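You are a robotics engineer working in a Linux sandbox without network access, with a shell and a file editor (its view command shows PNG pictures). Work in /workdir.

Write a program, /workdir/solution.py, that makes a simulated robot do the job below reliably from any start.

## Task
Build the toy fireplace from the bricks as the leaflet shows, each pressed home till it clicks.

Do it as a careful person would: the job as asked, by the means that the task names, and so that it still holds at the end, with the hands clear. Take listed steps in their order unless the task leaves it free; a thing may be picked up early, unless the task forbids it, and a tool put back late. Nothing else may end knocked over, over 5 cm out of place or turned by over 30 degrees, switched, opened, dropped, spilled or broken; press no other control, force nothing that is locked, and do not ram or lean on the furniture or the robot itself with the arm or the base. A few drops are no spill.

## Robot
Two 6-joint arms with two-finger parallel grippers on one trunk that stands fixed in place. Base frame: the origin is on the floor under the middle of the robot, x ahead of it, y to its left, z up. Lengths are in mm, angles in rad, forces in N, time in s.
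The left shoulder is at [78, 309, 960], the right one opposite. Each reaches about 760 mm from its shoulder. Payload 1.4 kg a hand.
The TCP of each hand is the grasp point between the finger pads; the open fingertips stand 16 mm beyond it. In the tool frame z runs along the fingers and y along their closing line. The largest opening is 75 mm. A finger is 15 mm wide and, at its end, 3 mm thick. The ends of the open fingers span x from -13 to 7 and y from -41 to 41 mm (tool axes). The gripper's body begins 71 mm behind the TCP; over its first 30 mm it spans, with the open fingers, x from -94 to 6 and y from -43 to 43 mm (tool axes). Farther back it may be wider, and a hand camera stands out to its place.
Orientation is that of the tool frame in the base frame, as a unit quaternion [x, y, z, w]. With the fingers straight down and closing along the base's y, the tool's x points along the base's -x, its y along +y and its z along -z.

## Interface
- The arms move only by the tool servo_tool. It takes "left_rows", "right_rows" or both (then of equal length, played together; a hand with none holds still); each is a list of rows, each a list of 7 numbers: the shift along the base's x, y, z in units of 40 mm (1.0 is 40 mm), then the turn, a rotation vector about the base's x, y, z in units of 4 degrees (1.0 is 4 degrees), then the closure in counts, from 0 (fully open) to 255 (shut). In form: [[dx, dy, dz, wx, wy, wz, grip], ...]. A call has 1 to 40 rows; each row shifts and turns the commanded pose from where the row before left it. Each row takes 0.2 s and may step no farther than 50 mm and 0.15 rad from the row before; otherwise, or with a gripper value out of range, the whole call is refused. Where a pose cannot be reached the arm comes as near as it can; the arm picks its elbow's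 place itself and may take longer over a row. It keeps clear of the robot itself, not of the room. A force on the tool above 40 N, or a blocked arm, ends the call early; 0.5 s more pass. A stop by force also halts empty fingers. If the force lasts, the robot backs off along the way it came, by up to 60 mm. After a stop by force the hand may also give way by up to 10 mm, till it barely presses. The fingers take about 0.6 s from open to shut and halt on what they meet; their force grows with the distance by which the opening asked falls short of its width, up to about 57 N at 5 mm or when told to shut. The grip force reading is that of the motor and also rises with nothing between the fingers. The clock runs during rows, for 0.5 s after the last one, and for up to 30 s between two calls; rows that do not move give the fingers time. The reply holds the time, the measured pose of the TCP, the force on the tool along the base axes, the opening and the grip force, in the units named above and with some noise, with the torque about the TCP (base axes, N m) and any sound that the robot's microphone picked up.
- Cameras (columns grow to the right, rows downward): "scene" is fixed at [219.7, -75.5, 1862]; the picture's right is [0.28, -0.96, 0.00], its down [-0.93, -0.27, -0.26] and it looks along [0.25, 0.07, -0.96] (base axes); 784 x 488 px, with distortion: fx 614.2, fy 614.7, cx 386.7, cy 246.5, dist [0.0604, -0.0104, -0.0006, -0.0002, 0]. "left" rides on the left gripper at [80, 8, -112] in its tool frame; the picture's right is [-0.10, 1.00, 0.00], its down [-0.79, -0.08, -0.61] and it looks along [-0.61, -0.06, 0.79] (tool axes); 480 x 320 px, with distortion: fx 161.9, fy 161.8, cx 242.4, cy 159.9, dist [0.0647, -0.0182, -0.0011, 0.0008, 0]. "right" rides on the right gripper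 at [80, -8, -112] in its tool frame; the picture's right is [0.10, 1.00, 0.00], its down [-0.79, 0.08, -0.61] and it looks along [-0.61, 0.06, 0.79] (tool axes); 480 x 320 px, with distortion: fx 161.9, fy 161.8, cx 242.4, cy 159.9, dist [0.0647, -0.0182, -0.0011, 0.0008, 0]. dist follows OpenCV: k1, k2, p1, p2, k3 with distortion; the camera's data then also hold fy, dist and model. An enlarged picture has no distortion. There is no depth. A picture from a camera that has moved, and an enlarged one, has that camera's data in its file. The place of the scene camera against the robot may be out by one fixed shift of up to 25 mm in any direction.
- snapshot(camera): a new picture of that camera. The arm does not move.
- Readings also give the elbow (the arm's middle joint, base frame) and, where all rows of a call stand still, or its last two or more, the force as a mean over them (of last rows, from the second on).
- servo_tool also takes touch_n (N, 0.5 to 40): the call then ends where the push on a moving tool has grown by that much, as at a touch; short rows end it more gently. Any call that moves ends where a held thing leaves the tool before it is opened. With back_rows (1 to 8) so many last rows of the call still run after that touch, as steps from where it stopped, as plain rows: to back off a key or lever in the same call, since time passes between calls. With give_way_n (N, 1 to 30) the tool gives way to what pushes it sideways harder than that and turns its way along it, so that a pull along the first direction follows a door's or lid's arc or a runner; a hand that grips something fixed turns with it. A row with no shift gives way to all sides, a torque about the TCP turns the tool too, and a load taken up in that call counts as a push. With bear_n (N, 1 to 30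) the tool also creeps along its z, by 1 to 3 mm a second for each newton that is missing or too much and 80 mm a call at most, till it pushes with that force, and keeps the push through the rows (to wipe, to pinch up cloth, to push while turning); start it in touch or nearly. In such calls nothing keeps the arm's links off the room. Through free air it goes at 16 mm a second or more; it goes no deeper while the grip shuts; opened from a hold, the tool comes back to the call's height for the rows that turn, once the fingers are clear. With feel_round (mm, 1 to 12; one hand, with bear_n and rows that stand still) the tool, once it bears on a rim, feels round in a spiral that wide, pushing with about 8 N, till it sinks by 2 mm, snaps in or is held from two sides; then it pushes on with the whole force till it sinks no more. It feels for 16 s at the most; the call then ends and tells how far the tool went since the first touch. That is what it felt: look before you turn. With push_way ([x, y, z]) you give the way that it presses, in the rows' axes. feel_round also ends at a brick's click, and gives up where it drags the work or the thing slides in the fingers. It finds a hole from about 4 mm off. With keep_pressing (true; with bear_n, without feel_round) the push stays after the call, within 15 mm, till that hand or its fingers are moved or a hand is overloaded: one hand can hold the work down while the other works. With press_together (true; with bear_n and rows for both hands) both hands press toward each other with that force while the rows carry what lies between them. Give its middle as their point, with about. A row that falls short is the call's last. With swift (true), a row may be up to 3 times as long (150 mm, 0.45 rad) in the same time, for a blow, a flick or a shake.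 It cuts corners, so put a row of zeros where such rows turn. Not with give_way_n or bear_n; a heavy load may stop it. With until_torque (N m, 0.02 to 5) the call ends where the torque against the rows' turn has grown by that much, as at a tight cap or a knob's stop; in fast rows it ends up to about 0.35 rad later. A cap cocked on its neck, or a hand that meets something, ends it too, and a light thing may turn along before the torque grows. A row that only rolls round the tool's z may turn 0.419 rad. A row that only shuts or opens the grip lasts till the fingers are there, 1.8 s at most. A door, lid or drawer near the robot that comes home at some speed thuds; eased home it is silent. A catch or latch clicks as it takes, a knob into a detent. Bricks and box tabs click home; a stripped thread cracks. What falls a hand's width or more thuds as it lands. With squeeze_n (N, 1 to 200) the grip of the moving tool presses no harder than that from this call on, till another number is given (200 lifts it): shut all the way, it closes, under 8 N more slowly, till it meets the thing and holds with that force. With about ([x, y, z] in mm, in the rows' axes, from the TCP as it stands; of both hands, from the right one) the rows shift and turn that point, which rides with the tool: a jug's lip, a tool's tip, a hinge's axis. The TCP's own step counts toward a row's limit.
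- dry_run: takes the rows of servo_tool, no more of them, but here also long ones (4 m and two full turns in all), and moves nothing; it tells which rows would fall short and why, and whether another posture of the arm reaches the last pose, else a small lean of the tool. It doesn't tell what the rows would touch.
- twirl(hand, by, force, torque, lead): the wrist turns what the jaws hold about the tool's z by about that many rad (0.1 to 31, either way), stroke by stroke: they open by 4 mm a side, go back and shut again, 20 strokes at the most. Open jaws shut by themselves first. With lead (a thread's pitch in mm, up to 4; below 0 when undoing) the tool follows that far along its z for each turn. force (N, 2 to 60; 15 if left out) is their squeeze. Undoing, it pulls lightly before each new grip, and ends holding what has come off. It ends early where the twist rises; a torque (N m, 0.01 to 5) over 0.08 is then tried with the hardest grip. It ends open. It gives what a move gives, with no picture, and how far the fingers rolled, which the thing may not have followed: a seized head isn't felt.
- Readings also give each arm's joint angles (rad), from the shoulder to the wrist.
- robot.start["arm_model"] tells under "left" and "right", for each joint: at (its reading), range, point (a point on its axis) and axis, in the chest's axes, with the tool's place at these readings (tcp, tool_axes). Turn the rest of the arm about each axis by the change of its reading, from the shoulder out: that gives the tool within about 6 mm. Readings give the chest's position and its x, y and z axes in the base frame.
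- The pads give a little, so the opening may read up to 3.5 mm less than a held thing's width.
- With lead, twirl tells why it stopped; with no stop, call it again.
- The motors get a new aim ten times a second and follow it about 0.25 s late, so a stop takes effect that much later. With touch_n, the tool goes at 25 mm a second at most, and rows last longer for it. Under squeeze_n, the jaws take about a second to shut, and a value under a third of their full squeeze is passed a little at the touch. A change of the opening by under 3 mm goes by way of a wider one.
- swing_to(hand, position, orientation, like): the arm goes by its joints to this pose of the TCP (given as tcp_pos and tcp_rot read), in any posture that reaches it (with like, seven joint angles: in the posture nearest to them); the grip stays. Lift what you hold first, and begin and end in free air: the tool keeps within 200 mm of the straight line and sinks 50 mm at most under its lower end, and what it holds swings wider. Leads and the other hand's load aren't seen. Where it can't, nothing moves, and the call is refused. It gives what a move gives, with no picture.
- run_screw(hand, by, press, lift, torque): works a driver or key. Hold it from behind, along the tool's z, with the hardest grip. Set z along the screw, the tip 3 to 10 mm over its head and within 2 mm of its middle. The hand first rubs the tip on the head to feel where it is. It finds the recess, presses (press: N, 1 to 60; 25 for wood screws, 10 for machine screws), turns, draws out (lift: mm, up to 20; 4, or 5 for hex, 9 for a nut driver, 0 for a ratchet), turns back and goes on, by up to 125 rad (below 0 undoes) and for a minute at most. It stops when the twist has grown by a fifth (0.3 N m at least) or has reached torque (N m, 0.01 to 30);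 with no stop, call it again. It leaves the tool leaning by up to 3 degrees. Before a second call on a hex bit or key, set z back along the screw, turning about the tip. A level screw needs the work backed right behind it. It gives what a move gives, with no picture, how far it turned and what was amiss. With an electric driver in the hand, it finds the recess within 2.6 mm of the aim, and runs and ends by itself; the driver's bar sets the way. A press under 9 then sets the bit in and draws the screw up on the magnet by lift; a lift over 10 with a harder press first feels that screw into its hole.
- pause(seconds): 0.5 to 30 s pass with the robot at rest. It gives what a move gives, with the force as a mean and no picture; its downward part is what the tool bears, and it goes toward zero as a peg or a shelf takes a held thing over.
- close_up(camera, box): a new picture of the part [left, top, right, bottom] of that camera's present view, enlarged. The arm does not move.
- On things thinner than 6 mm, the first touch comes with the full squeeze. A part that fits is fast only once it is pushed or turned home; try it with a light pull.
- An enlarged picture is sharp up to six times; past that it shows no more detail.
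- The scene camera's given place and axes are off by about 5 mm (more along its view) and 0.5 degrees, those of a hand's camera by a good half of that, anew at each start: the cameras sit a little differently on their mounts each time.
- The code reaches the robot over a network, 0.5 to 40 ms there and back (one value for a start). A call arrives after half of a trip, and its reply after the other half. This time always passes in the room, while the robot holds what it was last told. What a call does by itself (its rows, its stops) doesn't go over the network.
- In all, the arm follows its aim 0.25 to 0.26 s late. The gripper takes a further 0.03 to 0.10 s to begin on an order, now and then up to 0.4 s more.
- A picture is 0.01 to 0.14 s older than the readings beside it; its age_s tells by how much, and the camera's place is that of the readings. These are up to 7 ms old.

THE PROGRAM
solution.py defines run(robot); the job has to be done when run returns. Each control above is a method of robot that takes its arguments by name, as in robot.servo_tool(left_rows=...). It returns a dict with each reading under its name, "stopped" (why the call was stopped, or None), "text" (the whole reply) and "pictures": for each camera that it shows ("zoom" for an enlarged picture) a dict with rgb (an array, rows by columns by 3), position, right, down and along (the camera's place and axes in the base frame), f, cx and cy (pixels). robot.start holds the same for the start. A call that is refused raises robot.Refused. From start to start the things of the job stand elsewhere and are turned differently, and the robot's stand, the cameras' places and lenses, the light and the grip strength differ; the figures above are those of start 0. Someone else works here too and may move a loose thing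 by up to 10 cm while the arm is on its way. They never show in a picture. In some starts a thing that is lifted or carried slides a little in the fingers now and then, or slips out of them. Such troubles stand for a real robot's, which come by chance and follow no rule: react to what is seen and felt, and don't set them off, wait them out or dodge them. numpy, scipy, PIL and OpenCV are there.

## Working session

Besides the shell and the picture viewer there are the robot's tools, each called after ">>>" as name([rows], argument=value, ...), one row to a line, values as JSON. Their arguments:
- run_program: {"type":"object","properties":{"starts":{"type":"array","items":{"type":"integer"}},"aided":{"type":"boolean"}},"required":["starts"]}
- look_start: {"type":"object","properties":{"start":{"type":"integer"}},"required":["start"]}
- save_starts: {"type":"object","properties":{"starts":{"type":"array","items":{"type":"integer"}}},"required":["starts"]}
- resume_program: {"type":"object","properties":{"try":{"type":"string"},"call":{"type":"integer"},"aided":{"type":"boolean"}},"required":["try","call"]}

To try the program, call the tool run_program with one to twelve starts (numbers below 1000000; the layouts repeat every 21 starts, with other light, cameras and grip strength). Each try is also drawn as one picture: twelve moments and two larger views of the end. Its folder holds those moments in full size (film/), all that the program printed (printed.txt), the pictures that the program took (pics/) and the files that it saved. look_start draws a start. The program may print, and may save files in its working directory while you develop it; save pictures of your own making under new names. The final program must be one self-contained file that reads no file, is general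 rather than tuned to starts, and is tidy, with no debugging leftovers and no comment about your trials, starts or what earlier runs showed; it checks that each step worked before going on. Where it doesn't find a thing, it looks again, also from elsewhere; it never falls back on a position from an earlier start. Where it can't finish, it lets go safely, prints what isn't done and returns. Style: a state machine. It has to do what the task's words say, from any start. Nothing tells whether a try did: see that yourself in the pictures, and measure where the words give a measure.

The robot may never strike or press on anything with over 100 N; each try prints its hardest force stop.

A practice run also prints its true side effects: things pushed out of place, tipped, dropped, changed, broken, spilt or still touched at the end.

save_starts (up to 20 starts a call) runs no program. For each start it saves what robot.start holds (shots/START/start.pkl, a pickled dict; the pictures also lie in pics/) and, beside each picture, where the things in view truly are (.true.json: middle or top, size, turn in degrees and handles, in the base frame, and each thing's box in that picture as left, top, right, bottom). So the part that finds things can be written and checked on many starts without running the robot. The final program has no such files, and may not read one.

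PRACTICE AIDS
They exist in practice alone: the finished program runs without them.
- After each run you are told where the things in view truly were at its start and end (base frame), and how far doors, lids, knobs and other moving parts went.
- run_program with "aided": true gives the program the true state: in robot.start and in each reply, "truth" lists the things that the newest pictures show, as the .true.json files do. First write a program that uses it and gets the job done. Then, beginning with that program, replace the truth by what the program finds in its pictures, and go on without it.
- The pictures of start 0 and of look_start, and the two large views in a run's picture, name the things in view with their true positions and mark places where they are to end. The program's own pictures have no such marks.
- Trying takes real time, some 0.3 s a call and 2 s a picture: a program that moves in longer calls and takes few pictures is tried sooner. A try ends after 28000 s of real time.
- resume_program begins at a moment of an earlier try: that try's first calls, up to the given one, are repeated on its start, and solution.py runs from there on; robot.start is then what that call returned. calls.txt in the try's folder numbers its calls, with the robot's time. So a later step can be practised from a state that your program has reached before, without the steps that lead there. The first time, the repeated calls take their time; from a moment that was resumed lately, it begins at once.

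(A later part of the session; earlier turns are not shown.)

```bash
cd /workdir && cat src/g_builder.py
```

```text
# ---------------------------------------------------------------- the state machine

State = enum.Enum("State", "FIND_PLATE CALIBRATE SURVEY CHOOSE SEARCH RAKE DRAG PICK SET_DOWN TUMBLE CARRY "
                           "SEAT CHECK PRESS RETAKE MEND INSPECT RECOVER WITHDRAW DONE")

LOOKING = 46.0
LIGHT_PUSH = 4.0
SUNK, ASTRAY = 2.0, 2.5
PATIENCE = 20


def bell(x, width):
    return np.exp(-0.5 * (x / width) ** 2)


def plumb(touches):
    """Corrects the last gauged offset along the line of sight, where the camera judges worst.

    At each touch, the piece stood either on top of the studs or, lined up with them, lower down. A touch gives
    the camera's place, the offset seen, the greatest height of a piece that is lined up, and the odds that it is.
    """
    eye, off = touches[-1][:2]
    distances = norm(off - eye) + np.linspace(-4, 4, 81)
    odds = -2 * np.log1p((distances - norm(off - eye)) ** 2)
    for age, (place, seen, ceiling, likely) in enumerate(touches[::-1]):
        spots = place + distances[:, None] * unit(seen - place)
        aside, height = norm(spots[:, :2]), spots[:, 2]
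        on_top = bell(height - STUD_HEIGHT, np.where(height > STUD_HEIGHT, 0.8, 0.25))
        lined_up = bell(aside, 0.25) * bell(height - np.clip(height, 0, ceiling), 0.3)
        odds += 0.6 ** age * np.log(on_top + likely * lined_up + 0.04)
    return eye + distances[odds.argmax()] * unit(off - eye)


class Builder:
    """Each state is the method of the same name; it does its step, checks it, and names the next state."""

    def __init__(self, robot):
        self.sounds = []
        self.arms = [Arm(robot, side, self.sounds) for side in ("right", "left")]
        self.dice = np.random.default_rng(0)
        self.out = set(self.arms)
        self.site = self.base = self.move = None
        self.setbacks, self.plate_lost, self.finished = 0, True, False
        self.latched_before, self.mendings, self.presses = 0, collections.Counter(), collections.defaultdict(list)

    @property
    def latched(self):
        """How many bricks hold: each clicks as it goes home and pops as it comes loose."""
        return self.sounds.count("click") - self.sounds.count("pop")

    @property
    def clicked(self):
        return self.latched > self.latched_before

    def step(self, state):
        return getattr(self, state.name.lower())()

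    def run(self):
        state = State.FIND_PLATE
        while state is not State.DONE:
            try:
                state = self.step(state)
            except Exception as trouble:
                print(f"{state.name}: {trouble}")
                self.setbacks += 1
                state = State.RECOVER if self.setbacks <= PATIENCE else State.WITHDRAW

    # ------------------------------------------------------------ moving about

    def in_turn(self):
        """The arms, first the one that is at work."""
        return sorted(self.arms, key=lambda arm: arm not in self.out)

    def travel(self, arm, end):
        """Takes an arm to a pose, high enough to clear all things. The other arm makes room first."""
        for other in self.out - {arm}:
            self.park(other)
        self.out.add(arm)
        self.cruise(arm, end)

    def load(self, arm):
        """The move, if this arm holds its piece."""
        return self.move if self.move and self.move.arm is arm and self.move.holding else None

    def park(self, arm):
        aside = shift(230, arm.outward * 450, arm.chain.shoulder[1])
        self.cruise(arm, aside @ turn(z=0.6 * arm.outward) @ FINGERS_DOWN)
        self.out.discard(arm)

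    def cruise(self, arm, end):
        if self.site is None:
            return arm.follow(arm.swing(end, min(arm.tool[2, 3], end[2, 3])))
        load = self.load(arm)
        points, level, options = self.site.obstacles(load and load.piece), self.site.table.level, []

        def berth(tool):
            gap = clearance(tool, (arm.width, arm.opening), points, level)
            if not load:
                return gap
            hull = load.piece.shape.hull.moved(tool @ load.held)
            return min(gap, hull.gap(points).min(), hull.corners[:, 2].min() - level)

        wanted = min(berth(arm.tool) - 1, berth(end) - 1, 15)
        for height in level + np.array([65, 90, 120, 150, 180, 220, 270]):
            way = arm.swing(end, height)
            options.append((min(map(berth, way)), way))
            if options[-1][0] >= wanted:
                break
        return arm.follow(max(options, key=lambda option: option[0])[1])

    def lookouts(self, arm):
        for out, side, rise, tilt in ((420, -160, 90, 24), (420, 160, 90, 24), (230, 160, 75, 8), (230, -160, 75, 8)):
            x, y = arm.chain.foot + (out, side * arm.outward)
            roll = self.dice.uniform(-0.4, 0.4) if self.setbacks > 4.5 else 0
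            yield shift(x, y, arm.chain.shoulder[1] + rise) @ turn(y=-tilt * DEG) @ turn(z=roll) @ FINGERS_DOWN

    def vantage(self, arm, place, roll=0.0, heights=(100, 200)):
        """A pose from which the arm's camera sees the place past the fingers; None if it reaches none."""
        facing = turn(z=np.arctan2(*(place[:2] - arm.chain.foot)[::-1]))
        points = self.site.obstacles() if self.site else np.zeros((0, 3))
        for lean, tilt, across, height in self.dice.uniform((-0.2, -0.1, -0.5, heights[0]),
                                                            (0.2, 0.6, 0.5, heights[1]), (600, 4)):
            tool = facing @ turn(x=lean, y=-tilt) @ turn(z=roll) @ FINGERS_DOWN
            camera = tool @ arm.mount
            ray = camera[:3, :3] @ (across, -0.45, 1)
            tool[:3, 3] = place - camera[:3, 3] + ray * (height + camera[2, 3]) / ray[2]
            if (250 < tool[0, 3] < max(place[0] + 30, 350) and norm(ray[:2]) < -1.1 * ray[2] and arm.room(tool) > 0.1
                    and clearance(tool, (WIDEST,), points, place[2]) > 18):
                return tool
        return None

    def stand_over(self, place, heights):
        """Brings a camera, the nearer one if it can, to where it sees the place well."""
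        for arm in sorted(self.arms, key=lambda arm: norm(place[:2] - arm.chain.foot) - 80 * (arm in self.out)):
            tool = self.vantage(arm, place, self.dice.uniform(-0.8, 0.8), heights)
            if tool is not None:
                self.travel(arm, tool)
                return arm
        return None

    def let_go(self, rise):
        """Opens the fingers and lifts the hand. Where studs stop the fingertips, they ease off and slip out first."""
        move, arm = self.move, self.move.arm
        for slack in (1.3, 1.7, 0.9, 1.3, 2.1, 0.6):
            arm.grip(move.release, free=False)
            move.holding = False
            if arm.width > move.release - 2:
                return arm.lift(rise)
            arm.grip(arm.width - slack, free=False)
            arm.lift(4)
        raise Trouble("the fingers do not open")

    # ------------------------------------------------------------ looking

    def screens(self, arm):
        load = self.load(arm)
        return arm.screens() + ([load.piece.shape.hull.moved(inv(arm.eye) @ load.held)] if load else [])

    def spot_plate(self, arm):
        """The base plate's pose, wherever the arm's camera now sees it; else None."""
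        picture = arm.enlarge(np.r_[0, 0, arm.view.size])
        stats = cv2.connectedComponentsWithStats(green_mask(picture.rgb))[2][1:]
        for x, y, w, h, area in stats[np.argsort(-stats[:, cv2.CC_STAT_AREA])[:2]]:
            if area > 100 and self.site:
                place = on_level(picture, arm.camera, (x + w / 2, y + h / 2), self.site.table.level)
                near = arm.look_at(place, 1.7 * BASE.radius)
                base = find_model(near, arm.camera, self.screens(arm), parts_of(self.site.built), place)
                if base is not None:
                    return levelled(base)
            elif area > 300:
                near = arm.look(picture.rays(list(itertools.product((x - 8, x + w + 8), (y - 8, y + h + 8)))))
                seen = find_base(near, arm.camera, arm.screens())
                if seen is not None:
                    return levelled(arm.camera @ seen)
        return None

    def known(self, arm):
        """The hand's parts and all known things, in the frame of its camera."""
        return arm.screens() + [shape.hull.moved(inv(arm.camera) @ place) for shape, place in self.site.things()]

    def scan(self, arm):
        """Looks over the table from where the arm is: strikes off bricks that are gone and enters new ones."""
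        site, camera, (w, h) = self.site, arm.camera, arm.view.size
        pictures = [arm.enlarge((left, 0, left + 0.53 * w, 0.53 * h)) for left in (0, 0.47 * w)]
        patches = site.table.add(pictures, camera, arm.screens(), arm.table_colour, site.things())
        site.loose = [piece for piece in site.loose if not site.table.lacks(piece, camera)]
        for middle, radius in patches:
            if arm.sees(middle, radius) and radius < 90:
                picture = arm.look_at(middle, radius + 32)
                for piece in identify(picture, camera, self.known(arm), arm.table_colour, middle, radius + 25):
                    site.enter(piece)
            site.doubt(middle)
        for kind in site.missing() if site.table.inset.any() else ():
            self.seek_fallen(arm, pictures, kind)

    def seek_fallen(self, arm, pictures, kind):
        """Looks closely at what is not explained or has a missing brick's colour: it may lie there any way up."""
        site, camera, places = self.site, arm.camera, []
        alike = [shape.hull.moved(inv(camera) @ place) for shape, place in site.things()[1:]
                 if place[2, 3] < site.table.level + 3 or norm(shape.colour - kind.colour) < 0.8]
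        suspects = site.table.suspects(kind, pictures, camera, arm.screens() + alike, arm.table_colour)
        for spots, most in ((site.doubts[::-1], 2), (suspects, 3 + int(self.setbacks / 3))):
            places += [place for place in (site.first_hit(camera[:3, 3], spot) for spot in spots)
                       if arm.sees(place, kind.radius) and all(norm(place - other) > 6 for other in places)][:most]
        kinds, finds = [other for other in site.missing() if (other.colour == kind.colour).all()], []
        for place in places:
            if kind in kinds and all(quality < 0.84 for quality, _ in finds):
                picture = arm.look_at(place, 1.4 * max(other.radius for other in kinds) + 25)
                find = recognise(picture, camera, self.known(arm), arm.table_colour, kinds, place, site.table.level)
                finds += [find] if find else []
        if finds:
            site.enter(max(finds, key=lambda find: find[0])[1])

    def look_at_model(self, arm):
        """Corrects the base plate's pose from a picture of all of it."""
        parts, view = parts_of(self.site.built), inv(arm.camera)
        picture = arm.look(carry(view @ self.base, skin_of(parts) * (1.2, 1.3, 1)))
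        fit = fit_model(picture, parts, view @ self.base, self.screens(arm), 13, turns=3, count=3)
        self.plate_lost = fit.quality < 0.62
        if self.plate_lost:
            raise Trouble("the base plate is not where it was")
        self.note_base(arm.camera @ fit.T)
        return fit

    def note_base(self, base):
        self.base, self.site.plate.place = base, levelled(base, self.site.table.level)

    def sight(self, span):
        """Takes a close look at the piece of the move, which lies loose, and corrects its pose."""
        move, arm, shape = self.move, self.move.arm, self.move.piece.shape
        if shape is BASE:
            fit = self.look_at_model(arm)
        else:
            picture, view = arm.look_at(carry(move.start, shape.middle), shape.radius + span + 5), inv(arm.camera)
            walls = [kind.hull.moved(view @ place) for kind, place in self.site.model()[1:]]
            spread, normal = (5, 5, 2 + span / 3, 0.01, 0.01, 0.1), UP
            if move.piece.fallen:
                spread, normal = LOOSE / 2, inv(view @ move.start)[:3, 3]
            fit = fit_parts(picture, alone(shape), view @ move.start, arm.screens() + walls, span, spread,
                            (7, 6, 5, 4) if span > 5 else (5, 4), np.arange(-2, 3) * min(span / shape.radius / 4, 0.15),
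                            axes_across(normal), count=2)
            if len(fit.outline) < 40:
                return None
            if fit.quality < 0.64 and span < 20:
                return self.sight(20)
            if fit.quality < (0.64 if move.piece.fallen else 0.52):
                self.site.lose(move.piece)
                raise Trouble(f"the {shape.name} is not where it was")
        move.piece.place = move.start = arm.camera @ fit.T if move.piece.fallen else levelled(arm.camera @ fit.T)

    def gauge(self, span=3.0, again=True):
        """Measures the piece under the hand against its goal; gives its offset (base plate's axes)."""
        move, arm, parts = self.move, self.move.arm, parts_of(self.site.built)
        shape, seen = move.piece.shape, inv(arm.eye) @ move.held
        ring = COMPASS * (shape.radius + 14 + span)
        foot = carry(inv(arm.camera) @ self.base, move.target[:3, 3] * (1, 1, 0) + ring)
        picture = arm.look(np.vstack([carry(seen, shape.middle + ring), foot]))
        model = fit_model(picture, parts, inv(arm.camera) @ self.base, arm.screens() + [shape.hull.moved(seen)],
                          span, turns=1, count=2)
        if model.quality < 0.7 and again:
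            self.look_at_model(arm)
            return self.gauge(again=False)
        walls = [solid.moved(model.T @ place) for kind, place in parts for solid in kind.solids
                 if place[2, 3] + kind.height > move.target[2, 3] + 1]
        if move.holding:
            piece = self.fit_in_hand(picture, walls)
        else:
            piece = best_of(fit_parts(picture, alone(shape), seen, arm.screens() + walls, reach, spread, count=2)
                            for reach, spread in ((0, STEADY), (5, 4 * STEADY)))
        if len(piece.outline) < 40:
            piece.T, piece.quality = seen, 1
        if min(piece.quality, model.quality) < 0.55:
            raise Trouble(f"the {shape.name} is not seen at its place")
        self.note_base(arm.camera @ model.T)
        move.held = arm.eye @ piece.T
        return (inv(model.T) @ piece.T - move.target)[:3, 3]

    def grip_fits(self):
        return abs(self.move.arm.width + 1.2 - self.move.grasp.width) < 3

    def check_grip(self):
        if not self.grip_fits():
            raise Trouble(f"an opening of {self.move.arm.width:.0f} mm does not fit the {self.move.piece.shape.name}")

    def fit_in_hand(self, picture, walls=()):
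        """Fits the held piece. If it is not plainly where it was, it has slid or turned between the pads."""
        move, arm = self.move, self.move.arm
        seek = functools.partial(fit_parts, picture, alone(move.piece.shape), inv(arm.eye) @ move.held,
< truncated lines 291-467 >
...(self.move)
        move.goal, move.target = None, move.start if place is None else place
        return State.TUMBLE if move.piece.fallen else State.SET_DOWN

    def resume(self):
        """Where to go on after a setback."""
        move = self.move
        if move and move.holding:
            if move.goal and move.piece.failures % 3 and move.arm.room(self.over_goal(UP * HOVER)) > 0:
                return State.CARRY
            return self.put_back()
        return self.remedy() if move and move.placed else State.CHOOSE

    # ------------------------------------------------------------ the states

    def find_plate(self):
        for arm in self.in_turn():
            arm.opening = 0 if self.load(arm) else LOOKING
            for tool in self.lookouts(arm):
                self.travel(arm, tool)
                base = self.spot_plate(arm)
                if base is not None and self.site:
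                    self.note_base(base)
                    self.plate_lost = False
                    return self.resume()
                if base is not None:
                    self.base = base
                    return State.CALIBRATE
        raise Trouble("the base plate is nowhere to be seen")

    def calibrate(self):
        """Learns the errors of each arm's readings by looking at the base plate from several sides."""
        sights = []
        for arm in self.in_turn():
            arm.opening, eyes, colours = LOOKING, [], []
            for roll in np.linspace(-1.5, 1.5, 6):
                tool = self.vantage(arm, self.base[:3, 3], roll)
                if tool is None:
                    continue
                self.travel(arm, tool)
                picture = arm.look_at(self.base[:3, 3], 135)
                seen = find_base(picture, arm.camera, arm.screens())
                if seen is not None:
                    sights.append((arm, arm.read, nearest_twin(seen, inv(arm.camera) @ self.base, BASE.period)))
                    colours.append(colour_round(picture, seen))
                if len(eyes) < 3:
                    eye = find_fingers(arm.look(carry(inv(arm.mount), [(6, 0, 8)])), arm.mount, arm.width)
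                    eyes += [] if eye is None else [to_twist(inv(arm.mount) @ eye)]
            if not eyes or len(colours) < 3:
                raise Trouble(f"the {arm.side} camera saw too little to be calibrated")
            arm.eye, arm.table_colour = arm.mount @ from_twist(np.median(eyes, 0)), np.median(colours, 0)
        self.base, misfits = fit_errors(sights, self.base)
        if np.sum(misfits > 6) > 1:
            raise Trouble("the sights of the base plate do not agree")
        self.site, self.plate_lost = Site(self.arms, self.base), False
        return State.SURVEY

    def survey(self):
        for arm in self.in_turn():
            for tool in self.lookouts(arm):
                self.travel(arm, tool)
                self.scan(arm)
        self.site.table.outline(self.site.plate.place)
        return State.CHOOSE

    def search(self):
        """Takes a closer look where something was lost or not made out; if nothing is left, at the whole table."""
        site = self.site
        for piece in [piece for piece in site.loose if site.spare(piece.shape) > 0]:
            site.lose(piece)
        for place in site.leads():
            arm = site.missing() and self.stand_over(place, (130, 190))
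            if arm:
                site.doubts = [doubt for doubt in site.doubts if doubt is not place]
                self.scan(arm)
        if not site.missing():
            return State.CHOOSE
        self.setbacks += 4
        if self.setbacks > PATIENCE:
            raise Trouble("not found: " + ", ".join(kind.name for kind in site.missing()))
        return State.SURVEY

    def choose(self):
        site, self.move, self.latched_before = self.site, None, self.latched
        if self.latched >= len(site.built):
            self.mendings.clear()
        elif any(self.mendings[goal] < 2 for goal in site.topmost()):
            return State.MEND
        if len(site.built) == len(GOALS):
            return State.INSPECT
        if site.missing():
            return State.SEARCH
        self.move = site.next_move()
        self.base = site.plate.place
        self.setbacks += 0.25
        if self.move is None or self.setbacks > PATIENCE:
            raise Trouble("no way is found to go on")
        return State.DRAG if self.move.piece is site.plate else State.PICK if self.move.grasp.width else State.RAKE

    def pick(self):
        self.reach_for_piece()
        self.take_hold()
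        self.move.arm.lift(HOVER)
        self.check_grip()
        return State.CARRY if self.move.goal else State.TUMBLE if self.move.piece.fallen else State.SET_DOWN

    def set_down(self):
        move, arm = self.move, self.move.arm
        self.travel(arm, shift(z=HOVER) @ move.target @ inv(move.held))
        self.look_in_hand()
        arm.follow([shift(z=-0.5) @ move.target @ inv(move.held)], pace=8, free=False)
        move.piece.place = move.start = move.target
        self.let_go(HOVER)
        self.sight(6)
        return State.CHOOSE

    def tumble(self):
        """Sets a fallen brick down turned toward upright. It tips the rest of the way, and is then looked for anew."""
        move, arm = self.move, self.move.arm
        tool = move.target @ move.grasp.tool
        self.travel(arm, shift(z=HOVER) @ tool)
        self.look_in_hand()
        corners = np.vstack([carry(move.held, move.piece.shape.hull.corners), hand_corners(move.release)])
        arm.follow([shift(z=self.site.table.level + 1 - lowest(tool, corners)) @ tool], pace=8, free=False)
        move.piece.place = arm.tool @ move.held
        self.site.lose(move.piece)
        self.let_go(HOVER)
        return State.CHOOSE

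    def drag(self):
        """Slides the base plate by two of its studs."""
        move, arm = self.move, self.move.arm
        self.reach_for_piece()
        stand = levelled(move.start, move.start[2, 3] + (move.grasp.tool - inv(move.held))[2, 3])
        way = [between(stand, levelled(move.target, stand[2, 3]), t) @ inv(move.held) for t in np.linspace(0, 1, 34)]
        arm.stroke(way[:1])
        arm.grip(move.grasp.width - 3.5, free=False)
        arm.stroke(way)
        self.note_base(levelled(arm.tool @ move.held))
        self.let_go(HOVER)
        self.look_at_model(arm)
        return State.CHOOSE

    def rake(self):
        """Draws a piece that is too far off to be grasped nearer with the closed fingertips."""
        move, arm = self.move, self.move.arm
        pull = (move.target - move.start)[:3, 3]
        arm.opening = 0
        self.travel(arm, shift(z=20) @ move.start @ move.grasp.tool)
        self.sight(9)
        arm.follow([shift(z=5) @ move.start @ move.grasp.tool], pace=8)
        self.sight(3)
        stands = [shift(*pull * t) @ move.start @ move.grasp.tool for t in np.linspace(0, 1, int(norm(pull) / 4))]
        arm.stroke(stands[:1] * 3 + stands)
        move.piece.place = move.start = shift(*pull) @ move.start
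        arm.follow([shift(z=HOVER) @ stands[-1]], pace=15)
        self.sight(12)
        return State.CHOOSE

    def carry(self):
        """Brings the piece to just over its place."""
        move, arm, built = self.move, self.move.arm, frozenset(self.site.built)
        sidestep = berth_of(move.goal, built)[0]
        self.travel(arm, self.over_goal(sidestep + UP * headroom(move.goal, built)))
        self.latched_before = self.latched
        if not self.look_in_hand() or not fits_in(move, built):
            move.goal = None
            raise Trouble(f"the {move.piece.shape.name} does not sit right in the fingers")
        self.look_at_model(arm)
        above = self.over_goal(sidestep + UP * headroom(move.goal, built))
        if norm((above - arm.tool)[:2, 3]) > 1.5:
            arm.follow([above], pace=6)
        self.line_up(sidestep + UP * (STUD_HEIGHT + 6), 3)
        return State.SEAT

    def seat(self):
        """Works the piece onto its studs. It is pressed home in the hand where the fingers have room for that."""
        move, built = self.move, frozenset(self.site.built)
        for _ in range(4):
            self.line_up(move.aside + berth_of(move.goal, built)[0] / 4 + UP * (STUD_HEIGHT + 2.5), 1.4)
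            move.placed = True
            if self.work_in(press=move.piece.shape is not HEARTH):
                self.let_go(headroom(move.goal, built) + 10)
                return State.CHECK
            self.lift_off()
            if not fits_in(move, built):
                break
        move.goal = None
        raise Trouble(f"the {move.piece.shape.name} does not go onto its studs")

    def check(self):
        """Looks at the piece with the hand off it: it has to lie flush in its place and to have clicked."""
        move = self.move
        move.held = inv(move.arm.tool) @ self.base @ shift(z=0 if self.clicked else 2) @ move.target
        off = self.gauge(5)
        move.cocked, move.flush = (inv(self.base) @ move.arm.tool @ move.held)[2, :2], norm(off) < ASTRAY
        if norm(off) < 6 if self.clicked else move.flush and move.chances < 5:
            return self.tick_off()
        return self.remedy()

    def press(self):
        """Pushes a piece that stands in its place home with the fingertips on its studs."""
        move = self.move
        move.arm, grasp = self.site.pressing(move, self.presses[move.goal])
        self.presses[move.goal].append(grasp)
        arm, rise = move.arm, headroom(move.goal, self.site.built)
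        arm.opening, place = grasp.width, self.base @ shift(z=2) @ move.target
        self.travel(arm, shift(z=rise) @ place @ grasp.tool)
        for height in (7, 2, 2):
            move.held = inv(arm.tool) @ place
            self.gauge(5)
            place = levelled(arm.tool @ move.held)
            if norm((shift(z=height) @ place @ grasp.tool - arm.tool)[:3, 3]) > 1.6:
                arm.follow([shift(z=height) @ place @ grasp.tool], pace=6)
        move.held = inv(shift(z=-2) @ arm.tool) @ place
        self.work_in(press=True)
        arm.lift(rise)
        return State.CHECK

    def retake(self):
        """Takes a piece that does not go home off its place, to set it anew."""
        move, built = self.move, self.site.built
        arm = move.arm = move.carrier
        tool, points = shift(z=LEAD_IN) @ move.target @ move.grasp.tool, skin_of(parts_of(built))
        wider = [move.release + extra for extra in (15, 10, 5)]
        arm.opening = first_of(width for width in wider if clearance(tool, (width,), points, 0) > 2) or move.release
        self.travel(arm, self.base @ shift(z=headroom(move.goal, built) + move.piece.shape.height) @ tool)
        for rise in (move.piece.shape.height + 2, 0):
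            self.look_at_model(arm)
            arm.follow([self.base @ shift(z=rise) @ tool], pace=8)
        move.held = inv(move.grasp.tool)
        self.take_hold()
        self.lift_off()
        arm.lift(headroom(move.goal, built))
        return State.CARRY

    def mend(self):
        """A brick has popped loose: the topmost bricks are pressed again, one by one, till it clicks."""
        site = self.site
        goal = min(reversed(site.topmost()), key=self.mendings.__getitem__)
        piece = Piece(goal.shape, site.plate.place @ goal.place)
        self.mendings[goal] += 1
        site.built.remove(goal)
        site.loose.append(piece)
        self.move = Move(self.in_turn()[0], piece, None, piece.place, 0, goal.place, 0, goal)
        self.move.placed, self.move.flush, self.move.chances = True, True, 0
        return State.PRESS

    def inspect(self):
        """Looks till each brick that shows has been seen in its place. All must still hold with the hands away."""
        if self.latched < len(GOALS):
            return State.WITHDRAW
        seen, amiss = set(), set()
        for look in range(5):
            arm = self.stand_over(self.base[:3, 3] + UP * SHELF / 2, (90, 160))
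            if arm is None:
                raise Trouble("no camera gets to see the model")
            fit = self.look_at_model(arm)
            for index, goal in enumerate(self.site.built, 1):
                support = fit.support[fit.outline.owner == index]
                if len(support) > 30:
                    (seen if support.mean() > 0.35 else amiss).add(goal)
            if look and not amiss - seen:
                self.park(arm)
                self.finished = self.latched >= len(GOALS)
                return State.WITHDRAW if self.finished else State.CHOOSE
        print("Not seen in place: " + ", ".join(goal.shape.name for goal in amiss - seen))
        return State.WITHDRAW

    def recover(self):
        """Gets the hand clear after a step that failed."""
        move = self.move
        if move:
            arm = move.arm
            move.piece.failures += 1
            arm.missed.append(arm.tool)
            arm.grip(arm.opening, free=False)
            if move.holding and arm.width < 5:
                move.holding, move.piece.place, move.chances = False, arm.tool @ move.held, 1
                move.placed = bool(move.goal) and norm((move.piece.place - self.base @ move.target)[:2, 3]) < 10
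                if not move.placed:
                    self.site.lose(move.piece)
            elif move.holding and not move.placed and not self.grip_fits():
                move.goal, move.grasp = None, freehand(move.grasp.tool, arm.width)
                move.release = np.clip(arm.width + 9, move.release, WIDEST)
            elif not move.holding and move.placed:
                move.chances //= 2
            elif not move.holding and arm.width < 5:
                self.site.lose(move.piece)
            if move.placed if move.holding else abs(arm.width - arm.opening) > 1.5:
                self.let_go(HOVER)
            else:
                arm.lift(HOVER, 1.5 * intrusion(arm.tool))
        return State.FIND_PLATE if self.plate_lost else self.resume()

    def withdraw(self):
        """Puts down what is held, takes the hands out of the way, and tells what is not done."""
        move, steps = self.move, [functools.partial(self.park, arm) for arm in self.out]
        if move:
            steps.insert(0, functools.partial(self.let_go, HOVER))
        if move and move.holding and not move.placed:
            steps.insert(0, lambda: self.step(self.put_back()))
        for step in steps:
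            try:
                step()
            except Exception as trouble:
                print(f"WITHDRAW: {trouble}")
        built = self.site.built if self.site else []
        left = [goal.shape.name for goal in GOALS if goal not in built]
        left += ["the click of a brick that is in place"] * (len(built) - self.latched)
        print("The fireplace is built." if self.finished else "Not done: " + (", ".join(left) or "the last check"))
        return State.DONE


def run(robot):
    Builder(robot).run()
```

```bash
cd /workdir && sed -n 288,470p src/g_builder.py
```

```text
        """Fits the held piece. If it is not plainly where it was, it has slid or turned between the pads."""
        move, arm = self.move, self.move.arm
        seek = functools.partial(fit_parts, picture, alone(move.piece.shape), inv(arm.eye) @ move.held,
                                 arm.screens() + list(walls))
        fit = seek(0, STEADY)
        for enough, span, turns, count in ((0.8, 5, (0,), 2), (0.7, 14, np.arange(-6, 7) * 5 * DEG, 4)):
            if fit.quality < enough:
                slid = seek(span, 4 * STEADY, turns=turns, axes=axes_across(move.held[1]), count=count)
                fit = slid if slid.quality > fit.quality + 0.08 * (fit.quality > 0.62) else fit
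        return fit

    def look_in_hand(self):
        """Measures how the piece sits in the fingers. Tells if it was made out."""
        move, arm, shape = self.move, self.move.arm, self.move.piece.shape
        self.check_grip()
        fit = self.fit_in_hand(arm.look_at(carry(arm.tool @ move.held, shape.middle), shape.radius + 12))
        made_out = fit.quality > 0.56
        if made_out:
            move.held = arm.eye @ fit.T
        return made_out

    # ------------------------------------------------------------ handling

    def reach_for_piece(self):
        """Brings the open hand down to its grasp of the move's piece, looking at it on the way."""
        move, arm = self.move, self.move.arm
        arm.opening = move.opening
        self.travel(arm, backed_off(move.start @ move.grasp.tool, HOVER))
        self.sight(9)
        tip = carry(move.start @ move.grasp.tool, UP * TIP)
        above = carry(move.start, move.piece.shape.hull.corners)[:, 2].max() + 4 - tip[2]
        leeway = np.array([1.6, min(1.6, (move.opening - move.grasp.width) / 3), 1 + move.piece.shape.height / 40])
        for rise, slack in ((above, (1.5, 1.2, 3)), (0, 1)):
            for attempt in range(5):
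                arm.follow([backed_off(move.start @ move.grasp.tool, rise)], pace=8)
                self.sight(3)
                miss = (inv(backed_off(move.start @ move.grasp.tool, rise)) @ arm.tool)[:3, 3]
                if (np.abs(miss) < leeway * slack * (1 + attempt / 5)).all():
                    break
        move.held = inv(arm.tool) @ move.start
        if norm(miss) > 4:
            raise Trouble(f"the fingers do not get down beside the {move.piece.shape.name}")

    def take_hold(self):
        """Shuts the fingers, which brings the piece to the middle between them."""
        move, arm = self.move, self.move.arm
        arm.grip(0, free=False)
        self.check_grip()
        move.held = shift(y=-carry(move.held, move.piece.shape.middle)[1]) @ move.held
        move.holding = True

    def lift_off(self):
        """Lifts the piece off the studs. If the model comes along, it is set down again."""
        move, stand = self.move, self.move.arm.tool
        for _ in range(2):
            move.arm.lift(5)
            move.placed = self.gauge()[2] < STUD_HEIGHT + 0.5
            if not move.placed:
                return
        move.arm.follow([stand], pace=6, free=False)
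        raise Trouble(f"the {move.piece.shape.name} clings to the studs")

    def over_goal(self, offset):
        """The hand's pose that brings the piece to its goal, but for an offset (base plate's axes)."""
        return self.base @ shift(*offset) @ self.move.target @ inv(self.move.held)

    def line_up(self, offset, tolerance):
        for attempt in range(3):
            self.move.arm.follow([self.over_goal(offset)], pace=6)
            miss = self.gauge() - offset
            if miss[2] > (3.5 if attempt else 6):
                raise Trouble(f"something is under the {self.move.piece.shape.name}")
            if norm(miss[:2]) < tolerance and miss[2] < 3.5:
                break

    def bear(self, offsets, forces, yaws=0.0, points=0.0):
        """Puts forces on the piece, one after the other; each at an offset from its goal, a yaw, and a point on it."""
        move, arm, reads, each = self.move, self.move.arm, [], np.zeros_like(forces)
        for offset, force, yaw, point in zip(each + offsets, forces, each[:, 0] + yaws, each + points):
            stand = arm.reading_for(self.over_goal(offset) @ move.held @ turn(z=yaw) @ inv(move.held))
            reads.append(arm.leaning(stand, self.base[:3, :3] @ force, carry(move.held, point)))
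        arm.play(reads, rest=2, free=False)

    def feel(self, touches, pushed=False):
        """Gauges a piece that stands on the model, which may have slid along with it.

        A round brick has one socket: once that is over its stud, no push fails to make it click.
        """
        move, arm = self.move, self.move.arm
        adrift = (arm.tool @ move.held - self.base @ move.target)[:2, 3]
        self.base = shift(*adrift / 2) @ self.base
        seen = self.gauge(min(8, 3 + norm(adrift) / 2))
        if not move.holding:
            return seen
        eye = (inv(self.base) @ arm.camera)[:3, 3] - carry(move.target, move.piece.shape.middle)
        if pushed:
            touches[-1] = eye, seen, SUNK, 12 * (move.piece.shape.sockets > 1)
        else:
            touches.append((eye, seen, LEAD_IN, 12))
        off = plumb(touches)
        move.held = pose((inv(arm.tool) @ self.base)[:3, :3] @ (off - seen)) @ move.held
        return off

    def perched(self, off):
        """Whether a plate in the hand leans as it does with one end on its neighbour's edge."""
        move, shape = self.move, self.move.piece.shape
        away = np.sign(berth_of(move.goal, frozenset(self.site.built))[0][:2])
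        rise = (inv(self.base) @ move.arm.tool @ move.held)[:2, 2] * away * shape.half
        return move.holding and shape.height < BRICK and off[2] > LEAD_IN + 0.4 and rise.max() > 0.45

    def nudge(self, aside, pushed):
        """Wriggles the piece sideways, so that it drops onto the studs. After a push the arm first unloads."""
        shares = np.array([0, 0, 0.3, 0.6, 0.8, 1, 1, 1, 1, 0.5, 0])
        loads = np.r_[[0.0 if pushed else 1.0] * 2, np.ones(9)]
        yaws = np.r_[0, 0, 0.5, -1, 1, -1, 1, -1, 0.9, -0.7, 0.2] * (0.5 / self.move.piece.shape.radius + 0.4 * DEG)
        self.bear(UP * STUD_HEIGHT, LIGHT_PUSH * (np.outer(shares, aside) - np.outer(loads, UP)), yaws)

    def push_home(self, rocking):
        most = min(12 + 3 * self.move.piece.shape.sockets, 29)
        ramp = np.linspace(LIGHT_PUSH, most, 6)
        circle = np.arange(14.0 if rocking else 2)
        forces = np.r_[ramp, 0 * circle + most, ramp[-2::-2]]
        points = np.zeros((len(forces), 3))
        points[6:-3, :2] = rocking * np.c_[np.cos(circle), np.sin(circle)] * np.minimum(3 + circle, 10)[:, None]
        self.bear(0 * UP, -forces[:, None] * UP, points=points)

    def work_in(self, press):
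        """Works the piece, which hangs just over its place, onto its studs. Tells if it went on."""
        move = self.move
        off = (inv(self.base) @ move.arm.tool @ move.held - move.target)[:3, 3]
        stand = move.aside + UP * STUD_HEIGHT if move.holding else np.r_[off[:2], min(off[2], STUD_HEIGHT)]
        self.bear(stand + np.outer((0.5, -1, -1, -0.5, 0), UP), np.outer((0, 0, 0, -0.5, -1), LIGHT_PUSH * UP))
        touches, bias, pushed = [], np.zeros(3), False
        off = self.feel(touches)
        for leeway in (0.55, 0.55, 0.9, 1.2, ASTRAY):
            if off[2] > SUNK and (pushed or off[2] > LEAD_IN + 0.4 or norm(off[:2]) > 0.5):
                self.nudge(bias - 0.32 * unit(off * (1, 1, 0)), pushed)
                bias -= 0.09 * np.clip(off * (2, 2, 0), -1, 1)
                off = self.feel(touches)
            pushed = norm(off[:2]) < max(leeway, 1.2 * (off[2] < LEAD_IN + 0.4), ASTRAY * (off[2] < SUNK))
            for rocking in (False, True) if pushed and press else ():
                if not self.clicked and (off[2] < SUNK or not rocking):
                    self.push_home(rocking)
                    off = 0 * UP if self.clicked else self.feel(touches, pushed=True)
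            stays = move.piece.shape.sockets > 1 and off[2] < (SUNK if press else STUD_HEIGHT + 0.5)
            went_on = self.clicked or (pushed and stays and norm(off[:2]) < 1.5)
            if self.perched(off):
                move.aside += 0.3 * berth_of(move.goal, frozenset(self.site.built))[0]
                went_on = False
                break
            if went_on or norm(off[:2]) > 6 or not SUNK < off[2] < STUD_HEIGHT + 1.5:
                break
        self.bear(off, np.zeros((1, 3)))
        return went_on

    # ------------------------------------------------------------ choosing the next state

    def tick_off(self):
        self.site.loose.remove(self.move.piece)
        self.site.built.append(self.move.goal)
        self.site.lost.clear()
        self.setbacks = 0
        for arm in self.arms:
            arm.missed.clear()
        return State.CHOOSE

    def remedy(self):
        """What to do about a piece that was let go in its place but is not known to be home."""
        move = self.move
        if move.chances:
            move.chances -= 1
            return State.RETAKE if move.chances == 3 and not self.clicked else State.PRESS
        if self.clicked or move.flush:
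            return self.tick_off()
        move.piece.place = self.base @ move.target
        self.site.lose(move.piece)
        return State.CHOOSE

    def put_back(self):
        move, place = self.move, self.site.resting_place(self.move)
        move.goal, move.target = None, move.start if place is None else place
        return State.TUMBLE if move.piece.fallen else State.SET_DOWN
```

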